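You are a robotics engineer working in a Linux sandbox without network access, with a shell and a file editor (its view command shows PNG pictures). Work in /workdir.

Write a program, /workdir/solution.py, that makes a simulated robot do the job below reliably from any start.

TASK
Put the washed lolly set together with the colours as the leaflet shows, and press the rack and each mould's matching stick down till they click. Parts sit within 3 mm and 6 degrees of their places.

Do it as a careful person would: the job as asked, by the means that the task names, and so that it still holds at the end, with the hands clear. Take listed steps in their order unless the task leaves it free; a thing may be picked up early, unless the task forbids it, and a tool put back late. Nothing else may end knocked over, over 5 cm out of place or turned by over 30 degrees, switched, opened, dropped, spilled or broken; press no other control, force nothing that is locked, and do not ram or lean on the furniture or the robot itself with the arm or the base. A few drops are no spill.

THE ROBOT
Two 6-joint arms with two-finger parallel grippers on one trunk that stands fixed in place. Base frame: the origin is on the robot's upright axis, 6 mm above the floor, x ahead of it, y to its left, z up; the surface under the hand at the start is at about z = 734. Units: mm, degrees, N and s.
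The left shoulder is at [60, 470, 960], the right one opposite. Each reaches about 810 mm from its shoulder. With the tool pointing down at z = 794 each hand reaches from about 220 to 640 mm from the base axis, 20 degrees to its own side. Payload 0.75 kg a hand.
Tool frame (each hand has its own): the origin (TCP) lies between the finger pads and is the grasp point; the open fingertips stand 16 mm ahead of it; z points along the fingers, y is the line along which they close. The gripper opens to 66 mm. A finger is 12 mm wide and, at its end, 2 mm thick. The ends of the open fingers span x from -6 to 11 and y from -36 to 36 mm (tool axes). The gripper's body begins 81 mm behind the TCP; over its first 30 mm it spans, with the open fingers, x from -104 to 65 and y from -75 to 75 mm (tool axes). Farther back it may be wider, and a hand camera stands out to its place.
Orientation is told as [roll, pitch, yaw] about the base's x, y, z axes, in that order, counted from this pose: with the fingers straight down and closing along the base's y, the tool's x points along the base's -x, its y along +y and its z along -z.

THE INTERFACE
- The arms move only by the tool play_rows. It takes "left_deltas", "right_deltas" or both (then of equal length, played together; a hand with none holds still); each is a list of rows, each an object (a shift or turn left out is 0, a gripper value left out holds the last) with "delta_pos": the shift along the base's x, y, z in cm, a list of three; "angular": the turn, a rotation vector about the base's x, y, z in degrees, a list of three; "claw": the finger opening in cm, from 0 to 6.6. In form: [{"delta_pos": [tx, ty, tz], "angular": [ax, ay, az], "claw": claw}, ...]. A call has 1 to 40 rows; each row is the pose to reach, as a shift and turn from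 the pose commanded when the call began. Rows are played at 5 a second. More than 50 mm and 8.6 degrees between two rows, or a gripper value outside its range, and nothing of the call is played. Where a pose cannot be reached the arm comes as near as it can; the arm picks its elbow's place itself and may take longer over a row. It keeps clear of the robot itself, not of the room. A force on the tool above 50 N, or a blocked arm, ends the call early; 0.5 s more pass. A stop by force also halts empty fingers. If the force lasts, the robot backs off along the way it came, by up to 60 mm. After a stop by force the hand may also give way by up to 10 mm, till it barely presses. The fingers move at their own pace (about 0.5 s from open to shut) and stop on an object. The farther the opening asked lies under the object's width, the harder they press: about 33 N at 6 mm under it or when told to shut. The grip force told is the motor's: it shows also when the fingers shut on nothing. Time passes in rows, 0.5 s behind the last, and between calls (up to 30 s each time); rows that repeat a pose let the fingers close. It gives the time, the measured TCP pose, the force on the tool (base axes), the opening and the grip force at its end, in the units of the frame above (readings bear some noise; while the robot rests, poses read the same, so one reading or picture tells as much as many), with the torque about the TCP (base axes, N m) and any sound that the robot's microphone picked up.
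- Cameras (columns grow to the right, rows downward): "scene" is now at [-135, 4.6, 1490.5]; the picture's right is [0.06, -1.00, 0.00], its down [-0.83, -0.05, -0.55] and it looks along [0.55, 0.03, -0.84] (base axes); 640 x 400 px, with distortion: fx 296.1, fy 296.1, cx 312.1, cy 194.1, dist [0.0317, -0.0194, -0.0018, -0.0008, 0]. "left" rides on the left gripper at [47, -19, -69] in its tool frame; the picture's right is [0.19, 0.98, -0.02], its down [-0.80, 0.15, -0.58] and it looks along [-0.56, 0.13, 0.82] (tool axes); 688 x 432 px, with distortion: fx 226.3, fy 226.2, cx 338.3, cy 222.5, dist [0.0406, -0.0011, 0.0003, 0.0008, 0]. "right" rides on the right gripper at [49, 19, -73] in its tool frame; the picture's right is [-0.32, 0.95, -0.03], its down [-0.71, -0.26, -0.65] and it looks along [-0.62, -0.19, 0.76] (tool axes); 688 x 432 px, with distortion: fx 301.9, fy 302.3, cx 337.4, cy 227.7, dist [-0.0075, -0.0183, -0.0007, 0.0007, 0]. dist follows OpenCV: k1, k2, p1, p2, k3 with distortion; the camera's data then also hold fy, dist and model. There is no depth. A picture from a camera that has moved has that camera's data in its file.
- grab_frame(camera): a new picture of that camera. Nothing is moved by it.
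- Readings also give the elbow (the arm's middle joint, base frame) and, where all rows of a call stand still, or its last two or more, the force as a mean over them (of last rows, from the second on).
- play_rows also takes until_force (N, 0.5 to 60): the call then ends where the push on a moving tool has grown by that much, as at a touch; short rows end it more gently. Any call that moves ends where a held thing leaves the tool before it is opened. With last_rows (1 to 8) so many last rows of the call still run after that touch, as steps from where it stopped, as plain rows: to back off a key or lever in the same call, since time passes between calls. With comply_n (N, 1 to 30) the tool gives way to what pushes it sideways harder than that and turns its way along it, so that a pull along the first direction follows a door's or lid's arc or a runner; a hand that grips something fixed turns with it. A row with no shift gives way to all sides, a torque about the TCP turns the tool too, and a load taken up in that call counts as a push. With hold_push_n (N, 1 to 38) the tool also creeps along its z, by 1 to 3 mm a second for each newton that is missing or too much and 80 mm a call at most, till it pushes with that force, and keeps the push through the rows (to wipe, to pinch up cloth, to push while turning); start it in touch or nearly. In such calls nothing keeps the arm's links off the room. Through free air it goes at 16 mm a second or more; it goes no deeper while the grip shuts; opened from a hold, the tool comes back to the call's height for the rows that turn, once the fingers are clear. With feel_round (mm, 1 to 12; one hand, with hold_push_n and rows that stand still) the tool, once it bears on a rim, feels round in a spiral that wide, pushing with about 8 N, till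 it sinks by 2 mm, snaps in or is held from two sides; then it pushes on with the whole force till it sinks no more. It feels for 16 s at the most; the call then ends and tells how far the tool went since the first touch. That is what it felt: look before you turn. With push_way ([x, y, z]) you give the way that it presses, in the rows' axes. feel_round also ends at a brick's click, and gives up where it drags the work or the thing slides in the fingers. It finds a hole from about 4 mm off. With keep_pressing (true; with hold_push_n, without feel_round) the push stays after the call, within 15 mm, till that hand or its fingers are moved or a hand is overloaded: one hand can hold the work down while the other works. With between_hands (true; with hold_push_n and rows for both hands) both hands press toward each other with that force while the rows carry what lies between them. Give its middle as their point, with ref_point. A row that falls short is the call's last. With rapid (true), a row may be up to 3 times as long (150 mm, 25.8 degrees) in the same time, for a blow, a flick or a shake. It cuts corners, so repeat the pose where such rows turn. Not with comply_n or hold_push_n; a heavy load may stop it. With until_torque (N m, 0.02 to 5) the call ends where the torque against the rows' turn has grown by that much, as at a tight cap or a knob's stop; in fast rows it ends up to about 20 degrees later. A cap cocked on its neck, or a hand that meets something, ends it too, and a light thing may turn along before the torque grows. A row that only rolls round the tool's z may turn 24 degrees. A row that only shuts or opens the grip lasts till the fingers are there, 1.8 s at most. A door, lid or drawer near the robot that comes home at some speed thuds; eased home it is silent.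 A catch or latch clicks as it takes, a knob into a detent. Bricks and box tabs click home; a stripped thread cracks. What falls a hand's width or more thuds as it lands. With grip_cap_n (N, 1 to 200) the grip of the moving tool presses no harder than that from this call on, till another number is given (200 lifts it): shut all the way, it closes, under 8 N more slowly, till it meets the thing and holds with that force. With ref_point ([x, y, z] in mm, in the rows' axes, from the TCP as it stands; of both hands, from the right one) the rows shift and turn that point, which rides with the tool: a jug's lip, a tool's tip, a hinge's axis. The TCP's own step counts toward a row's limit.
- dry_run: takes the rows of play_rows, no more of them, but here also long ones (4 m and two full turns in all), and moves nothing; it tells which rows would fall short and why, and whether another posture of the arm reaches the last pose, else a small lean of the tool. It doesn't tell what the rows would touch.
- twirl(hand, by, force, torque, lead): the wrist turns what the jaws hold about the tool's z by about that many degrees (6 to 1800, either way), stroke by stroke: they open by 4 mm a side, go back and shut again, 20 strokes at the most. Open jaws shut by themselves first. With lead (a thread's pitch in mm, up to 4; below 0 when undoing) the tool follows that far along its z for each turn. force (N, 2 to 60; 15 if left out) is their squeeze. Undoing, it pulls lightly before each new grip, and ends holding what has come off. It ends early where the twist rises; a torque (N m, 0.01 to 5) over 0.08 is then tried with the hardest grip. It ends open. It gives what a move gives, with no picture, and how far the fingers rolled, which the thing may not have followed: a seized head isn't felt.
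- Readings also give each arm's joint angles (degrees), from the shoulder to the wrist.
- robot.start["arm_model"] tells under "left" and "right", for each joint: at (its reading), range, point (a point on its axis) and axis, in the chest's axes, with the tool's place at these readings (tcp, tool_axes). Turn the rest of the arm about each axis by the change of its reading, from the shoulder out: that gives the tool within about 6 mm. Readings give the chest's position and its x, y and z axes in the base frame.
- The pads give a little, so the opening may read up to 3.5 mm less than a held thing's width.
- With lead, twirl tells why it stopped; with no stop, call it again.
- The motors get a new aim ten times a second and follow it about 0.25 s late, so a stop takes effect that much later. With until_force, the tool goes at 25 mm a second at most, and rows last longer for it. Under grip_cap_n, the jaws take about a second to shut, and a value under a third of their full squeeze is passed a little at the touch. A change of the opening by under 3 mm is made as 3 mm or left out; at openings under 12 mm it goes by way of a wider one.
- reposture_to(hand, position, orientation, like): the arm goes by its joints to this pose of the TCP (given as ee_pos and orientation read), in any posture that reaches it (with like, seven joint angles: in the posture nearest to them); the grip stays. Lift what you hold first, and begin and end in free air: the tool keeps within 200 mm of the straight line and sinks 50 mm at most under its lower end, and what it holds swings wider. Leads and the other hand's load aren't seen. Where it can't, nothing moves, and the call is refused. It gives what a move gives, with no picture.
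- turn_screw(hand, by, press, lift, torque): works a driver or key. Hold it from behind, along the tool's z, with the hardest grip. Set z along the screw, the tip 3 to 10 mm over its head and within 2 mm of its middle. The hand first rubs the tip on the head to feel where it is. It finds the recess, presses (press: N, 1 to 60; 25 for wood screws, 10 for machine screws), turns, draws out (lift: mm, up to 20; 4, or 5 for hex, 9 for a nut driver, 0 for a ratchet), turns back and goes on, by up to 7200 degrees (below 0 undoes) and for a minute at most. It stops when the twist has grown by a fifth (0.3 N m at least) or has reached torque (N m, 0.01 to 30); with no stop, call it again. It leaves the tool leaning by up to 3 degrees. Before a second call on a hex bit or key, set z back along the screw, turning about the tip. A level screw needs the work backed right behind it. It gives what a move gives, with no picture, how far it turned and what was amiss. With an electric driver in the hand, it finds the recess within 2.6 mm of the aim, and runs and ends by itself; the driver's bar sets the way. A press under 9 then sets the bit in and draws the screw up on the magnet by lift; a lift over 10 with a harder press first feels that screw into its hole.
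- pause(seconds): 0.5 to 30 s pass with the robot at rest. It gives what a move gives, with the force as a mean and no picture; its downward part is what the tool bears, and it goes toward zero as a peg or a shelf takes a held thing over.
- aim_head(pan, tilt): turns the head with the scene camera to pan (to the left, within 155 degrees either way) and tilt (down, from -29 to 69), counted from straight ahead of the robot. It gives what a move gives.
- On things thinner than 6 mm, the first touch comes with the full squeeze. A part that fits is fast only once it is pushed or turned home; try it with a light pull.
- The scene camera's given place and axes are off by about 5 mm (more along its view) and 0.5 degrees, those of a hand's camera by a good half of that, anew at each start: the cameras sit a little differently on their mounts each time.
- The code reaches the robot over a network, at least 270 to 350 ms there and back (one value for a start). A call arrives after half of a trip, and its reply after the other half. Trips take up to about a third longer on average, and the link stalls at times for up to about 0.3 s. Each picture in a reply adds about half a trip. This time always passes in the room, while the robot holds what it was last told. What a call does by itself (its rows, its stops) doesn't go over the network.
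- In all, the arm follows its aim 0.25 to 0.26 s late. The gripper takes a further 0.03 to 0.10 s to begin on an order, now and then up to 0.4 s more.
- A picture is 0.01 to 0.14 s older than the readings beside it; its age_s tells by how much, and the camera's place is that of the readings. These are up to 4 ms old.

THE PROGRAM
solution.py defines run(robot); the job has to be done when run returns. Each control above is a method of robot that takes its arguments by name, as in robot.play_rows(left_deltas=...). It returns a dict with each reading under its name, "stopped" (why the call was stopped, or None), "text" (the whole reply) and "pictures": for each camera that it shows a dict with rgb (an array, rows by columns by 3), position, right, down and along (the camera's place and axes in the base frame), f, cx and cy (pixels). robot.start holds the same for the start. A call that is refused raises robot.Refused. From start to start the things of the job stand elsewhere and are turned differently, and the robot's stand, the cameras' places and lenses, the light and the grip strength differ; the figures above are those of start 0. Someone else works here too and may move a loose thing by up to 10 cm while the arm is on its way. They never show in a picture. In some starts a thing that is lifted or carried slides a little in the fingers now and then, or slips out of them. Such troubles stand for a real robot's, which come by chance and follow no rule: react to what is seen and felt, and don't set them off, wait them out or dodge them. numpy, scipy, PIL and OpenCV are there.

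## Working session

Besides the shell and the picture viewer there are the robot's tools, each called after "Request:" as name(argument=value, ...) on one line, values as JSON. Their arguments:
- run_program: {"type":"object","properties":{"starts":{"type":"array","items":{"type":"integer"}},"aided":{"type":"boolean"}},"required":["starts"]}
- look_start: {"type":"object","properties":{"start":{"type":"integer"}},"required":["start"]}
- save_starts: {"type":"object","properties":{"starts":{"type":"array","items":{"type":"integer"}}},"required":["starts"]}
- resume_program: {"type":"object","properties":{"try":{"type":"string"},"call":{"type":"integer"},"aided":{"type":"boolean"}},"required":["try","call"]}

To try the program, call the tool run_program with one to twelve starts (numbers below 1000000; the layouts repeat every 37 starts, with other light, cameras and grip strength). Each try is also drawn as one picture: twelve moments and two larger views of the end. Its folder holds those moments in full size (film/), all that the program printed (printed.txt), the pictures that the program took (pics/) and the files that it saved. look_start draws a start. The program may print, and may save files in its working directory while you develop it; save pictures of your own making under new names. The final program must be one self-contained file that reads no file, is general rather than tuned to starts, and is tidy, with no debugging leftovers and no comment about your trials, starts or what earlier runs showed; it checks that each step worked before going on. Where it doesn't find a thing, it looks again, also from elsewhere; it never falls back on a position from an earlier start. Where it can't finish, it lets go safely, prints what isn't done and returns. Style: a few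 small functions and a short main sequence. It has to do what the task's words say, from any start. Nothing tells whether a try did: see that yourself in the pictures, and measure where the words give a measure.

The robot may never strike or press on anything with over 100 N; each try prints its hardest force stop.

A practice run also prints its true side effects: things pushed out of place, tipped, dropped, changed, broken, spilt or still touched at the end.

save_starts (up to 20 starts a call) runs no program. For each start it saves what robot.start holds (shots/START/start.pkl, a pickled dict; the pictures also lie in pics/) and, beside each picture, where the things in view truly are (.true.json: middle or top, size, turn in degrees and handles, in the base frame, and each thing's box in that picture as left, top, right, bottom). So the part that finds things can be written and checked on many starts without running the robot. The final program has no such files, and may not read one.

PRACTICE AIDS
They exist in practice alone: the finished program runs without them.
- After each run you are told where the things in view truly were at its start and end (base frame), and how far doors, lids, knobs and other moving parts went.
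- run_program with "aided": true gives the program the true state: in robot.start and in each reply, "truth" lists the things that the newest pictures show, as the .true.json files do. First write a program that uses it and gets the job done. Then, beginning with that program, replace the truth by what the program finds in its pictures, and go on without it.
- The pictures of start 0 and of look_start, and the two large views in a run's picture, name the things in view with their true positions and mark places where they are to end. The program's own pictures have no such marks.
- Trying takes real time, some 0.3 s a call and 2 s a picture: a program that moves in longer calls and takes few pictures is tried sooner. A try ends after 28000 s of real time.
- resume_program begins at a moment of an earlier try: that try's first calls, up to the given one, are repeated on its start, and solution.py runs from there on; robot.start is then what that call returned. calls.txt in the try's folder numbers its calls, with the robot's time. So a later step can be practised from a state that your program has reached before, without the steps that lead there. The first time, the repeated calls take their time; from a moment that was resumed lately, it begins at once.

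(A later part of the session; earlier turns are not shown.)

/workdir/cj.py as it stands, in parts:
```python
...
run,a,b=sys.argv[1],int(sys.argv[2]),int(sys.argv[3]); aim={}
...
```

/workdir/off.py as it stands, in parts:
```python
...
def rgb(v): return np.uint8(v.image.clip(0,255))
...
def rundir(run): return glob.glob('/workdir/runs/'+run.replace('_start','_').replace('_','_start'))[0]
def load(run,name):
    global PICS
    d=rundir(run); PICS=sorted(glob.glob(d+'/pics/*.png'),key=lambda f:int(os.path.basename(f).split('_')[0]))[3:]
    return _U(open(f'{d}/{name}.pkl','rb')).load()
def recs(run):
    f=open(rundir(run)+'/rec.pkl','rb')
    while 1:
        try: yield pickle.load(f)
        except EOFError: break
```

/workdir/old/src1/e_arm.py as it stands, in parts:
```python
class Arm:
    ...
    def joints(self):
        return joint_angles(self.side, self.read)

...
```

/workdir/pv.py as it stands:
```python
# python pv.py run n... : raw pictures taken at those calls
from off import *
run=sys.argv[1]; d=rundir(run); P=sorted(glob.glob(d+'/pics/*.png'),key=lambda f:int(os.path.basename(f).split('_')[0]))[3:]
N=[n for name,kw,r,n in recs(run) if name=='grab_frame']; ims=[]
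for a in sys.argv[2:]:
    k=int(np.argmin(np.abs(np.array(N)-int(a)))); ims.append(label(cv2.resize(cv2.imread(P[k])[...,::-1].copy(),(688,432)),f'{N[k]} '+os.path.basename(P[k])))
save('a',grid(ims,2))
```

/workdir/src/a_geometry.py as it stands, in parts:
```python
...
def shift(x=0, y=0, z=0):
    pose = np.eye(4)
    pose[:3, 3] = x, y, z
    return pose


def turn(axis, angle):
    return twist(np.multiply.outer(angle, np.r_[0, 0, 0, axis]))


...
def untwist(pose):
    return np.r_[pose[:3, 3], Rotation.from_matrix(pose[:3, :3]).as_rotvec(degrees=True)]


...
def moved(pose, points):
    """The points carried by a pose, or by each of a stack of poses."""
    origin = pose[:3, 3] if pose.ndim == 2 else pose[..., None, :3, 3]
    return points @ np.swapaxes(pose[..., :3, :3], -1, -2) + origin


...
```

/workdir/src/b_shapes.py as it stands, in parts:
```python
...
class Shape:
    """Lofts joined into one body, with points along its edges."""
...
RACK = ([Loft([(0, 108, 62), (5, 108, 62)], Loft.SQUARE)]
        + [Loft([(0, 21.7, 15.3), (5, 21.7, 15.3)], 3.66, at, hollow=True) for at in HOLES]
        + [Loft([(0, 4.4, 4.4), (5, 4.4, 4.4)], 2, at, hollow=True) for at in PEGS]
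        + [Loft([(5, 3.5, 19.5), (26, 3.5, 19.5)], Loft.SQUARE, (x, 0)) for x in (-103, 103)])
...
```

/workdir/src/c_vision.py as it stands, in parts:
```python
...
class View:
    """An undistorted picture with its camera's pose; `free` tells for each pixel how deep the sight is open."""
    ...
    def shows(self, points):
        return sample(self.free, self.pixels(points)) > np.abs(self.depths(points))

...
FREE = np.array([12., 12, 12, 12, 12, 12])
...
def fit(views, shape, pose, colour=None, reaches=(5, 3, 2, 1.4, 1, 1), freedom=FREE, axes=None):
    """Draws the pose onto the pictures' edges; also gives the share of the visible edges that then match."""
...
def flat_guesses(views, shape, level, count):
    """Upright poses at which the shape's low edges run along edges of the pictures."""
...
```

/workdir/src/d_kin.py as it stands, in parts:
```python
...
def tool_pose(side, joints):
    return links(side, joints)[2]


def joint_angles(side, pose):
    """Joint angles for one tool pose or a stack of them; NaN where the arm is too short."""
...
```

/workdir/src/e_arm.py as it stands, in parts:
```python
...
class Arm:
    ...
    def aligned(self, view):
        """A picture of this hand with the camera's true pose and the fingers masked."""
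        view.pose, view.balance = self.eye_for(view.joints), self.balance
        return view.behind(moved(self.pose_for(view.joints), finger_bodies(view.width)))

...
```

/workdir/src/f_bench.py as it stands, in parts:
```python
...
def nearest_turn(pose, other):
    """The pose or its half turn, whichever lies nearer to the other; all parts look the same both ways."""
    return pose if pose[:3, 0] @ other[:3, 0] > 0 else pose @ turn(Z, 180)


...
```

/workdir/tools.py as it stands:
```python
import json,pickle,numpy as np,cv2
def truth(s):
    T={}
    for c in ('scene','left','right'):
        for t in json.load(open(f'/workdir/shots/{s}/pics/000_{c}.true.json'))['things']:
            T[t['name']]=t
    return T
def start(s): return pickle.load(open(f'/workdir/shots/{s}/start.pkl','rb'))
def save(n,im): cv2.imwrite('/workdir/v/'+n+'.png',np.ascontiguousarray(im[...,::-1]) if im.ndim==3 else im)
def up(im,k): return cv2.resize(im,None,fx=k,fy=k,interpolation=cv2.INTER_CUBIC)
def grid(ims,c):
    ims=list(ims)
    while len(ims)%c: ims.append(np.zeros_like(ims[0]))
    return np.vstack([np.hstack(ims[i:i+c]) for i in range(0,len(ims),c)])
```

Request:
look_start(start=22)

```text
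t: 0.0
left_ee_pos: [321.9, 148.6, 1044.7]
left_orientation: [0.7, 0.5, -0.1]
left_contact_force: [-0.3, -0.8, 0.1]
left_ft_torque: [-0.02, 0.01, -0.01]
left_gripper_width: 65.9
left_grip_force: 0.0
left_joint angles: [50.8, 11.4, 0.0, 78.2, 0.0, 91.3, 50.7]
left_elbow: [134.1, 378.9, 1241.9]
right_ee_pos: [262.6, -124.0, 1082.5]
right_orientation: [-0.6, 0.3, 0.0]
right_contact_force: [0.1, 0.8, 0.2]
right_ft_torque: [0.03, 0.01, -0.04]
right_gripper_width: 65.9
right_grip_force: 0.1
right_joint angles: [59.6, 8.9, 0.0, 74.3, 0.0, 97.5, 59.6]
right_elbow: [113.2, -379.1, 1247.1]
chest position: [-0.0, -0.0, 960.0]
chest axes: [[1.0, 0.0, 0.0], [0.0, 1.0, 0.0], [0.0, 0.0, 1.0]]
head pan, tilt: [-15.6, 48.3]
pictures: runs/026_start22/pics/000_scene.png, runs/026_start22/pics/000_right.png, runs/026_start22/pics/000_left.png
```

```bash
cd /workdir && python - <<'E'
from off import *
a=cv2.imread('runs/026_start22/pics/000_scene.png')[...,::-1]
d=load('025_22','look'); b=rgb(d['scene'])
d=load('025_4','look'); c=rgb(d['scene'])
d=load('025_26','look'); e=rgb(d['scene'])
save('a',grid([cv2.resize(x,(640,400)) for x in (a,b,c,e)],2))
E
```

```text
(no output)
```

View /workdir/v/a.png

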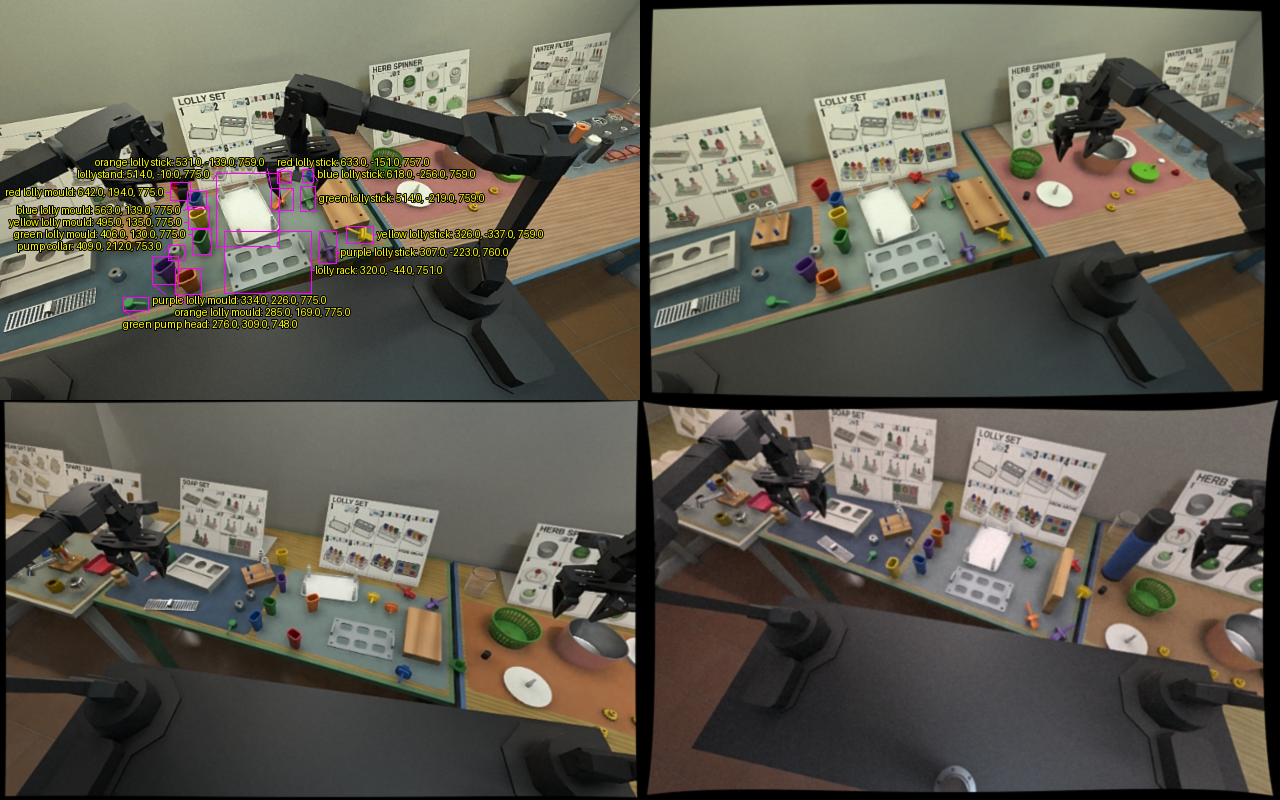

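```bash
cd /workdir && (python cj.py 025_22 158 164; python cj.py 025_4 319 326; python cj.py 025_22 402 406) | sed 's/  */ /g' | cut -c1-140
cat > t19.py <<'E'
from off import *
d=load('025_35',sorted(os.path.basename(f)[:-4] for f in glob.glob(rundir('025_35')+'/mis*'))[-1]); b=d['bench']
import off
rack=shift(398,1,738)@turn(Z,-105); ims=[]; k=0; shape = Shape(RACK, seen_above=4)
for name,kw,r,n in recs('025_35'):
    if name=='grab_frame':
        k+=1; c=kw['camera']
        if n>86 or c=='scene': continue
        arm=b.arms[c=='right']; v=View({**r['pictures'][c],'rgb':cv2.imread(off.PICS[k-1])[...,::-1].copy()}); v.joints,v.width=joint_angles(arm.side,v.pose@inv(arm.mount)),66
        v=arm.aligned(v)
        if v.shows(moved(rack, shape.core)).mean() > .7:
            guess, = flat_guesses([v], shape, b.table, 1)
            pose, match = fit([v], shape, nearest_turn(guess, rack), None, (8, 5, 3, 2, 1.4, 1, 1), 3 * FREE)
            print(n,c,round(match,2),untwist(inv(rack)@pose).round(1),v.joints.round())
E
python t19.py | sed 's/  */ /g'
```

```text
158 l 13 p [584 -12 922] q [ 36.6 58.8 31.5 27.6 52.5 147.6] trail [-0.1 0.8 0.8 0.1 0. -0. ] F [-18 14 -2] 48.0
159 r 19 p [ 520 -146 936] q [ 22.8 31.4 78.4 45.5 57.6 -37.8] trail [-0.2 0. 1.7 -0.1 -0.4 -0.2] F [-9 -5 1] 65.9
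162 l 10 p [588 -7 907] q [ 34.3 64.2 24.5 34.9 58.1 132.2] trail [ 0.2 1. 0.1 -0.9 0.3 0.8] F [-10 6 0] 48.0
163 l 8 p [599 -8 896] q [ 33.7 63.4 29.9 39.6 50.9 126.2] trail [-0.3 -1.5 -2.1 0.3 0.8 0.3] F [ 5 -1 19] 48.0
164 l 2 p [599 -8 896] q [ 33.7 63.3 30.2 39.5 50.7 126.2] trail [-0.3 -1.6 -1.8 0.3 0.6 0.2] F [ 6 -2 19] 48.0
319 l 25 p [686 264 848] q [ 25.1 47.7 69.4 -51.8 30.1 67.8] trail [ 0.3 0.6 1.1 -0.6 0. 1.2] F [-9 4 3] 58.4
321 l 5 p [716 266 835] q [ 24.4 55.3 57.2 -48.6 34.4 63.6] trail [ 0.2 -0.3 1.3 -1.1 -0.8 0.4] F [-13 6 8] 58.7
323 l 5 p [738 265 836] q [ 23.7 60.6 47.3 -45.8 36.6 58.8] trail [ 0.4 -2.2 0.9 -2.3 -0.6 -0.8] F [-16 5 20] 58.7
324 l 2 p [738 265 836] q [ 23.7 60.6 47.3 -45.8 36.6 58.8] trail [ 0.3 -2.1 0.9 -2.2 -0.6 -0.8] F [-14 6 19] 58.7
325 r 2 p [278 -95 949] q [ 56.4 -0.9 121.9 19.6 22.5 -22.4] trail [-0.2 -0.1 0.3 0.3 -0.1 -0.2] F [ 0 -1 3] 65.7
326 l 8 p [692 263 863] q [ 26.1 48.2 65.9 -53.1 34.9 69.7] trail [-0.4 3. 0.5 -0.8 -0.5 0.9] F [14 -8 -4] 58.4
402 l 7 p [563 142 881] q [31.3 48.4 49. 5.9 71.4 7.9] trail [ 0.2 2.6 2.1 -0.5 -1.1 0.4] F [-2 1 -6] 33.6
403 l 17 p [387 57 918] q [52.9 36.5 62.9 -3.4 79.6 91.9] trail [-0.1 0.5 0.2 -0.3 -0.3 -0.1] F [0 0 2] 33.6
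404 r 9 p [317 -52 943] q [ 62.4 9.9 108.4 -21.6 27.6 -7.6] trail [-0.1 0. 1.6 -1.1 -0.8 1.2] F [-3 -9 -1] 65.9
9 left 0.53 [-369.8 213.6 2.6 -5.8 -1.2 68.1] [ 5. 3. 103. 11. 85. -0.]
11 left 0.78 [-17.9 -12.1 32.1 2.9 0. -2.4] [15. 7. 98. 15. 75. 3.]
19 left 0.96 [-14.3 -2.1 26.3 2.5 -0.3 -2.2] [30. 19. 87. 22. 61. 6.]
21 left 0.8 [-14.1 -7.7 31.2 3.3 1. -2.3] [24. 13. 90. 18. 76. 8.]
23 left 0.86 [ 0.2 -1. 31.4 -0.2 0.2 -2.9] [ 39. 46. 35. 18. 110. 31.]
27 left 0.97 [ 7. -8.2 34.1 1.4 -2.1 -2.5] [48. 24. 74. 19. 93. 31.]
29 left 0.98 [ 2.8 -15.5 20. -1.3 0.7 -3.1] [ 76. 26. 88. -41. 68. -50.]
31 left 0.96 [-3.1 -1.1 27.1 1.3 -1.7 -2.8] [ 44. 34. 65. 11. 83. -48.]
33 left 0.99 [ 9.2 -12. 19.4 -1.8 0.1 -3.3] [ 76. 52. 41. -34. 103. -39.]
35 left 0.97 [-9.8 -0.6 26.4 3. 0.4 -1. ] [ 38. 14. 108. 53. 44. 27.]
37 left 0.98 [ 8.3 -8.7 24.8 1. -0.4 -3. ] [62. 28. 74. -2. 66. 63.]
39 left 0.96 [-10.3 8.8 25.1 3.1 -0.2 -0.9] [26. 34. 81. 54. 69. 67.]
41 left 0.98 [ 6.2 -11.1 25. 1. 0.7 -2.6] [ 67. 15. 102. -22. 33. 138.]
43 left 0.98 [ 8.7 1.5 26. 0.7 -0.3 -3.2] [ 57. 44. 44. -2. 80. 147.]
52 right 0.46 [-6.5 12.8 29.3 -0.6 -6.4 -2.6] [ 17. 6. 101. 15. 73. 3.]
58 right 0.44 [-403. -51.1 0.5 3.2 1.8 -0. ] [29. 19. 90. 23. 59. 3.]
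60 right 0.63 [ 3.7 6. 36.9 -4.7 -2.6 -1.7] [25. 13. 92. 17. 75. 8.]
62 right 0.97 [-6.2 -4.1 36.8 -1.3 2.5 -1.2] [ 39. 42. 42. 19. 107. 28.]
66 right 0.98 [ -3.7 -12.7 33.8 -1.9 2.2 -1.6] [48. 29. 66. 20. 99. 32.]
68 right 0.98 [ 11.7 -16.5 16.3 -2.7 1.2 -1.9] [ 78. 23. 101. -59. 57. -60.]
70 right 0.97 [ 4.4 -23.2 13.4 -2.9 1. -1.1] [ 81. 48. 55. -47. 93. -58.]
72 right 0.86 [-2.5 -7.2 30.7 -1.2 0.9 -2.1] [45. 28. 78. 20. 72. 5.]
74 right 0.99 [-7.9 -3.7 33.3 -1.6 2.2 -1.3] [40. 51. 37. 31. 99. 42.]
76 right 0.98 [ -7.2 -17.8 22.7 -2.5 1.8 -1.4] [ 67. 35. 67. -12. 63. 129.]
78 right 0.98 [ -1.5 -13.8 26.1 -2.3 1.9 -2. ] [ 65. 17. 99. -13. 32. 129.]
80 right 0.78 [ 1.2 11.3 27.5 -2.3 -0.6 -2.4] [ 35. 21. 98. 48. 39. 130.]
82 right 0.79 [-4.4 6.3 25. -2.7 -0.8 -1.3] [ 36. 38. 66. 31. 63. 153.]
```

View /workdir/runs/025_start26/film.png

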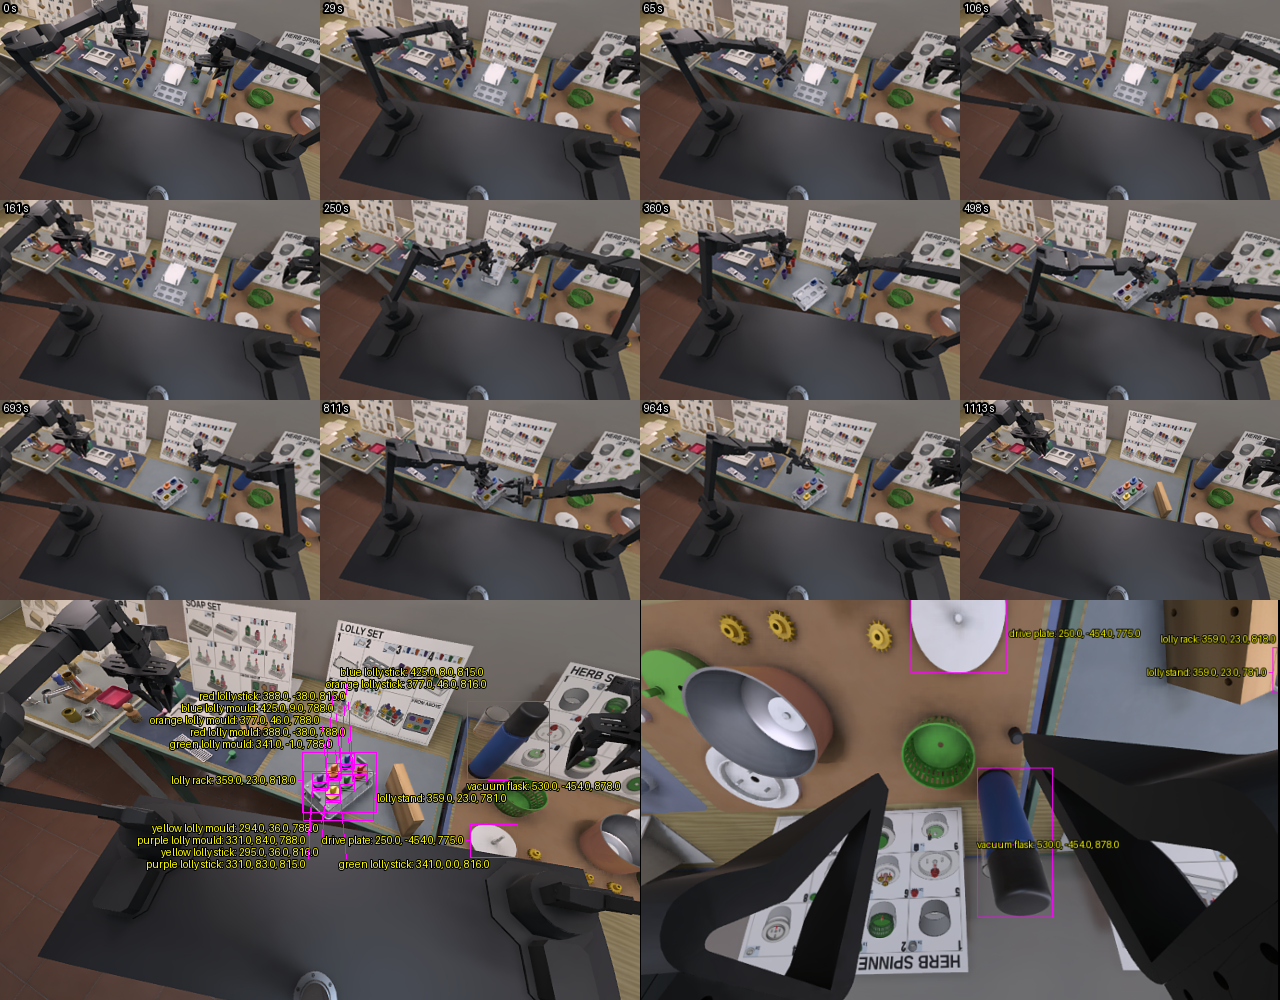

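```bash
cd /workdir
grep -A12 "STEP put_in \(green\|red\|blue\) stick" runs/025_start26/log.txt | grep "STEP\|pick\|shut" | sed 's/  */ /g'; grep STEP runs/025_start26/log.txt | tail -3
```

```text
STEP put_in blue stick 330 657.5
 pick blue stick right 20.9 1891 [ 0.6 0.2 -0.8 612.4 -113.9 781. ]
 shut right blue stick 6.4 7.7 0 [-1.3 0.3 -1.3 -0.2 -0.7 -0.4] 340 685.7
 shut left blue stick 10.6 11.9 0 [-0.2 -0.6 0.1 -0.1 -0. 0.2] 350 712.6
STEP put_in green stick 445 896.9
 pick green stick right 18.3 720 [ 0. 0.2 -1. 487.9 -124.3 781.4]
 shut right green stick 6.4 7.7 0 [ 0.4 1.1 0.4 -0.3 -0. -0. ] 451 916.2
 shut left green stick 10.6 11.9 0 [-0.6 0.1 -0.2 0.1 -0.3 -0. ] 462 947.0
STEP put_in red stick 491 1005.4
 pick red stick right 28.4 1890 [ 0.5 0.6 -0.6 544.9 -282. 780.2]
 shut right red stick 6.2 7.7 0 [-0.4 -0.2 -0.4 0.1 -0. 0.2] 498 1020.9
 shut left red stick 10.9 11.9 0 [-0.6 -0.8 -0.7 -0.2 0.1 -0.1] 510 1052.4
STEP put_in green stick 445 896.9
STEP put_in red stick 491 1005.4
STEP withdraw 536 1100.0
```

Request:
save_starts(starts=[1000,1001,1002,1003,1004,1005,1006,1007,1008,1009,1010,1011,1012,1013,1014,1015,1016,1017,1018,1019])

```text
shots/1000: start.pkl, pics/000_scene.true.json, pics/000_right.true.json, pics/000_left.true.json
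shots/1001: start.pkl, pics/000_scene.true.json, pics/000_right.true.json, pics/000_left.true.json
start 1002: the simulator could not run this start; take another
shots/1003: start.pkl, pics/000_scene.true.json, pics/000_right.true.json, pics/000_left.true.json
shots/1004: start.pkl, pics/000_scene.true.json, pics/000_right.true.json, pics/000_left.true.json
shots/1005: start.pkl, pics/000_scene.true.json, pics/000_right.true.json, pics/000_left.true.json
shots/1006: start.pkl, pics/000_scene.true.json, pics/000_right.true.json, pics/000_left.true.json
shots/1007: start.pkl, pics/000_scene.true.json, pics/000_right.true.json, pics/000_left.true.json
shots/1008: start.pkl, pics/000_scene.true.json, pics/000_right.true.json, pics/000_left.true.json
shots/1009: start.pkl, pics/000_scene.true.json, pics/000_right.true.json, pics/000_left.true.json
shots/1010: start.pkl, pics/000_scene.true.json, pics/000_right.true.json, pics/000_left.true.json
shots/1011: start.pkl, pics/000_scene.true.json, pics/000_right.true.json, pics/000_left.true.json
shots/1012: start.pkl, pics/000_scene.true.json, pics/000_right.true.json, pics/000_left.true.json
shots/1013: start.pkl, pics/000_scene.true.json, pics/000_right.true.json, pics/000_left.true.json
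shots/1014: start.pkl, pics/000_scene.true.json, pics/000_right.true.json, pics/000_left.true.json
shots/1015: start.pkl, pics/000_scene.true.json, pics/000_right.true.json, pics/000_left.true.json
shots/1016: start.pkl, pics/000_scene.true.json, pics/000_right.true.json, pics/000_left.true.json
shots/1017: start.pkl, pics/000_scene.true.json, pics/000_right.true.json, pics/000_left.true.json
shots/1018: start.pkl, pics/000_scene.true.json, pics/000_right.true.json, pics/000_left.true.json
shots/1019: start.pkl, pics/000_scene.true.json, pics/000_right.true.json, pics/000_left.true.json
```

Request:
save_starts(starts=[1020,1021,1022,1023,1024,1025,1026,1027,1028,1029,1030,1031,1032,1033,1034,1035,1036,1062,1099,1136])

```text
shots/1020: start.pkl, pics/000_scene.true.json, pics/000_right.true.json, pics/000_left.true.json
shots/1021: start.pkl, pics/000_scene.true.json, pics/000_right.true.json, pics/000_left.true.json
shots/1022: start.pkl, pics/000_scene.true.json, pics/000_right.true.json, pics/000_left.true.json
shots/1023: start.pkl, pics/000_scene.true.json, pics/000_right.true.json, pics/000_left.true.json
shots/1024: start.pkl, pics/000_scene.true.json, pics/000_right.true.json, pics/000_left.true.json
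shots/1025: start.pkl, pics/000_scene.true.json, pics/000_right.true.json, pics/000_left.true.json
shots/1026: start.pkl, pics/000_scene.true.json, pics/000_right.true.json, pics/000_left.true.json
shots/1027: start.pkl, pics/000_scene.true.json, pics/000_right.true.json, pics/000_left.true.json
shots/1028: start.pkl, pics/000_scene.true.json, pics/000_right.true.json, pics/000_left.true.json
shots/1029: start.pkl, pics/000_scene.true.json, pics/000_right.true.json, pics/000_left.true.json
shots/1030: start.pkl, pics/000_scene.true.json, pics/000_right.true.json, pics/000_left.true.json
shots/1031: start.pkl, pics/000_scene.true.json, pics/000_right.true.json, pics/000_left.true.json
shots/1032: start.pkl, pics/000_scene.true.json, pics/000_right.true.json, pics/000_left.true.json
shots/1033: start.pkl, pics/000_scene.true.json, pics/000_right.true.json, pics/000_left.true.json
shots/1034: start.pkl, pics/000_scene.true.json, pics/000_right.true.json, pics/000_left.true.json
shots/1035: start.pkl, pics/000_scene.true.json, pics/000_right.true.json, pics/000_left.true.json
shots/1036: start.pkl, pics/000_scene.true.json, pics/000_right.true.json, pics/000_left.true.json
shots/1062: start.pkl, pics/000_scene.true.json, pics/000_right.true.json, pics/000_left.true.json
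shots/1099: start.pkl, pics/000_scene.true.json, pics/000_right.true.json, pics/000_left.true.json
shots/1136: start.pkl, pics/000_scene.true.json, pics/000_right.true.json, pics/000_left.true.json
```

```bash
cd /workdir && wc -l src/*.py dev.py && cat src/a_geometry.py src/b_shapes.py
```

```text
   78 src/a_geometry.py
  120 src/b_shapes.py
  346 src/c_vision.py
   88 src/d_kin.py
  178 src/e_arm.py
  248 src/f_bench.py
  180 src/g_find.py
  238 src/h_grasp.py
  231 src/i_build.py
   73 src/z_main.py
   57 dev.py
 1837 total
"""Puts the lolly set together: rack onto the stand, moulds into the rack, sticks into the moulds."""
import copy
import itertools
from collections import Counter

import cv2
import numpy as np
from numpy.linalg import inv, norm
from scipy import ndimage
from scipy.optimize import least_squares, linear_sum_assignment
from scipy.spatial import ConvexHull, cKDTree
from scipy.spatial.distance import cdist
from scipy.spatial.transform import Rotation

# ---------------------------------------------------------------- geometry (mm and degrees)

X, Y, Z = np.eye(3)


def unit(v):
    return v / (norm(v, axis=-1, keepdims=True) + 1e-12)


def shift(x=0, y=0, z=0):
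    pose = np.eye(4)
    pose[:3, 3] = x, y, z
    return pose


def turn(axis, angle):
    return twist(np.multiply.outer(angle, np.r_[0, 0, 0, axis]))


def twist(step):
    """Pose for a shift and a rotation vector, or a stack of poses for many."""
    step = np.asarray(step, float)
    poses = np.tile(np.eye(4), (step.size // 6, 1, 1))
    poses[:, :3, :3] = Rotation.from_rotvec(step.reshape(-1, 6)[:, 3:], degrees=True).as_matrix()
    poses[:, :3, 3] = step.reshape(-1, 6)[:, :3]
    return poses.reshape(step.shape[:-1] + (4, 4))


def untwist(pose):
    return np.r_[pose[:3, 3], Rotation.from_matrix(pose[:3, :3]).as_rotvec(degrees=True)]


def apart(a, b):
    """Distance and angle between two poses."""
    step = untwist(inv(a) @ b)
    return norm(step[:3]), norm(step[3:])


def frame(origin, z_axis, x_hint):
    z_axis = unit(np.asarray(z_axis, float))
    y_axis = unit(np.cross(z_axis, x_hint))
    pose = shift(*origin)
    pose[:3, :3] = np.c_[np.cross(y_axis, z_axis), y_axis, z_axis]
    return pose


def moved(pose, points):
    """The points carried by a pose, or by each of a stack of poses."""
    origin = pose[:3, 3] if pose.ndim == 2 else pose[..., None, :3, 3]
    return points @ np.swapaxes(pose[..., :3, :3], -1, -2) + origin


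def combined(*stacks):
    """All products of one pose from each stack."""
    poses = np.eye(4)[None]
    for stack in stacks:
        poses = (poses[:, None] @ np.reshape(stack, (1, -1, 4, 4))).reshape(-1, 4, 4)
    return poses


def lattice(*axes):
    return np.stack(np.meshgrid(*axes, indexing="ij"), -1)


# ---------------------------------------------------------------- shapes of the parts


class Loft:
    """Solid or cavity through rings (z, half length, half width); power 2 is round, SQUARE has corners."""

    SQUARE = 60

    def __init__(self, rings, power=2, at=(0, 0), hollow=False):
        self.rings, self.power, self.at, self.hollow = np.array(rings, float), power, np.array(at, float), hollow

    def scaled(self, scale):
        return Loft(self.rings * scale, self.power, self.at * scale, self.hollow)

    def edges(self):
        """For each edge: its two ends and the normals of the two faces that meet there."""
        if self.power == self.SQUARE:
            outline = np.array([[1., 1], [-1, 1], [-1, -1], [1, -1]])
        else:
            angles = np.linspace(0, 2 * np.pi, 32 if self.rings[:, 1].max() > 8 else 16, endpoint=False)
            outline = np.c_[np.cos(angles), np.sin(angles)]
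            outline /= norm(outline, self.power, axis=1, keepdims=True)
        start = np.array([np.c_[outline * (a, b) + self.at, np.full(len(outline), z)] for z, a, b in self.rings])
        end = np.roll(start, -1, 1)
        sides = unit(np.cross(end[1:] - start[:-1], start[1:] - end[:-1])) * (-1 if self.hollow else 1)
        top = np.zeros_like(start[:1]) + Z
        faces = np.concatenate([-top, sides, top])
        around = np.stack([start, end, faces[:-1], faces[1:]], 2)
        along = np.stack([start[:-1], start[1:], sides, np.roll(sides, 1, 1)], 2)
        return np.concatenate([around, along]).reshape(-1, 4, 3)

    def holds(self, points, margin):
        z, a, b = self.rings.T
        x, y = np.abs(points[:, :2] - self.at).T
        inside = (points[:, 2] > z[0] - margin) & (points[:, 2] < z[-1] + margin)
        inside &= (x < a.max() + margin) & (y < b.max() + margin)
        height = points[inside, 2]
        x, y = x[inside] / (np.interp(height, z, a) + margin), y[inside] / (np.interp(height, z, b) + margin)
        inside[inside] = x ** self.power + y ** self.power < 1
        return inside


class Shape:
    """Lofts joined into one body, with points along its edges."""

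    def __init__(self, lofts, scale=1.0, seen_above=-np.inf):
        self.lofts = [loft.scaled(scale) for loft in lofts]
        edges = np.concatenate([loft.edges() for loft in self.lofts])
        counts = np.ceil(norm(edges[:, 1] - edges[:, 0], axis=1) / 3.1 / scale).astype(int)
        share = np.concatenate([(np.arange(n) + .5) / n for n in counts])[:, None]
        start, end, self.left_normals, self.right_normals = np.repeat(edges, counts, 0).transpose(1, 0, 2)
        self.points, self.tangents = start + share * (end - start), unit(end - start)
        self.wanted = self.points[:, 2] > seen_above * scale
        self.sharp = (self.left_normals * self.right_normals).sum(1) < .4
        self.outlines = {}
        outward = unit(self.left_normals + self.right_normals)
        spread = np.unique(np.round(self.points / 8), axis=0, return_index=True)[1]
        self.core, halo = (self.points - 1.5 * outward)[spread], (self.points + 6 * outward)[spread]
        self.halo = halo[~np.any([loft.holds(halo, 3) for loft in self.lofts], 0)]
        self.middle = self.points.mean(0)

    def holds(self, points, margin=0.0):
        inside = np.zeros(len(points), bool)
        for loft in self.lofts:
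            if loft.hollow:
                inside[inside] = ~loft.holds(points[inside], -margin)
            else:
                inside |= loft.holds(points, margin)
        return inside

    def hides(self, points, eye, margin=-.3, steps=np.arange(2, 140, 2)):
        """Which of the points have the body between them and the eye."""
        probes = (points[:, None] + unit(eye - points)[:, None] * steps[:, None]).reshape(-1, 3)
        hit = ((probes > self.points.min(0) - margin) & (probes < self.points.max(0) + margin)).all(1)
        hit[hit] = self.holds(probes[hit], margin)
        return hit.reshape(len(points), len(steps)).any(1)

    def outline(self, eye):
        """Edge points seen from the eye, their tangents, outward normals, and which border on the background."""
        key = tuple(np.round(unit(eye) * 40)) + (round(np.log(norm(eye)) * 10),)
        if key not in self.outlines:
            if len(self.outlines) > 150:
                self.outlines.clear()
            sight = unit(eye - self.points)
            left, right = (self.left_normals * sight).sum(1) > 0, (self.right_normals * sight).sum(1) > 0
            seen = np.flatnonzero(self.wanted & ((left ^ right) | (left & right & self.sharp)))
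            seen = seen[~self.hides(self.points[seen], eye)]
            outward = unit(np.cross(self.tangents[seen], sight[seen]))
            outward *= np.sign((outward * (self.left_normals + self.right_normals)[seen]).sum(1))[:, None]
            backed = self.hides(self.points[seen] + 1.2 * outward, eye, 0, np.arange(-80, 80, 2))
            self.outlines[key] = self.points[seen], self.tangents[seen], outward, (left ^ right)[seen] & ~backed
        return self.outlines[key]


CORNERS = list(itertools.product((-1, 1), (-1, 1)))
PEGS = [(96 * x, 50 * y) for x, y in CORNERS]
HOLES = [(x, y) for y in (30, -30) for x in (-60, 0, 60)]
RACK = ([Loft([(0, 108, 62), (5, 108, 62)], Loft.SQUARE)]
        + [Loft([(0, 21.7, 15.3), (5, 21.7, 15.3)], 3.66, at, hollow=True) for at in HOLES]
        + [Loft([(0, 4.4, 4.4), (5, 4.4, 4.4)], 2, at, hollow=True) for at in PEGS]
        + [Loft([(5, 3.5, 19.5), (26, 3.5, 19.5)], Loft.SQUARE, (x, 0)) for x in (-103, 103)])
STAND = ([Loft([(0, 111, 67.4), (14.4, 111, 67.4)], Loft.SQUARE),
          Loft([(5.3, 108.3, 64.7), (14.4, 108.3, 64.7)], Loft.SQUARE, hollow=True)]
         + [Loft([(5.3, 6.5, 6.5), (61.2, 6.5, 6.5)], 2, at) for at in PEGS]
         + [Loft([(61.2, 3.8, 3.8), (70.7, 3.8, 3.8)], 2, at) for at in PEGS])
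MOULD = [Loft([(0, 17.2, 11.3), (56.7, 20.9, 14.1)], 3.7), Loft([(56.7, 23.4, 17), (69.7, 23.4, 17)], 3.7),
         Loft([(3, 15.3, 9.4), (69.7, 19.4, 13)], 3.7, hollow=True)]
STICK = [Loft([(-51.7, 2.9, 2.9), (-50.2, 3.9, 3.9), (-6.8, 3.9, 3.9)]),
         Loft([(-6.8, 16.4, 10.4), (-3.8, 18.3, 11.9), (0, 18.3, 11.9)], 3.6),
         Loft([(0, 23.8, 17.5), (4, 23.8, 17.5)], 3.6),
         Loft([(4, 9, 5.9), (22, 11.7, 5.9), (30, 11.9, 6), (35.8, 9, 4.5)], 3.7)]
BLOCK_SIZES = (200, 115, 30), (200, 30, 115), (115, 30, 200)  # of the sticks' block, on each of its faces


def box(length, width, height):
    """A box with rings all over its sides and its top, which lies at z = 5."""
    sides = [(z, length / 2, width / 2) for z in range(5 - height, 5, 6)]
    return [Loft(sides + [(5 + d / 1e3, length / 2 - d, width / 2 - d) for d in range(0, width // 2, 5)], Loft.SQUARE)]
```

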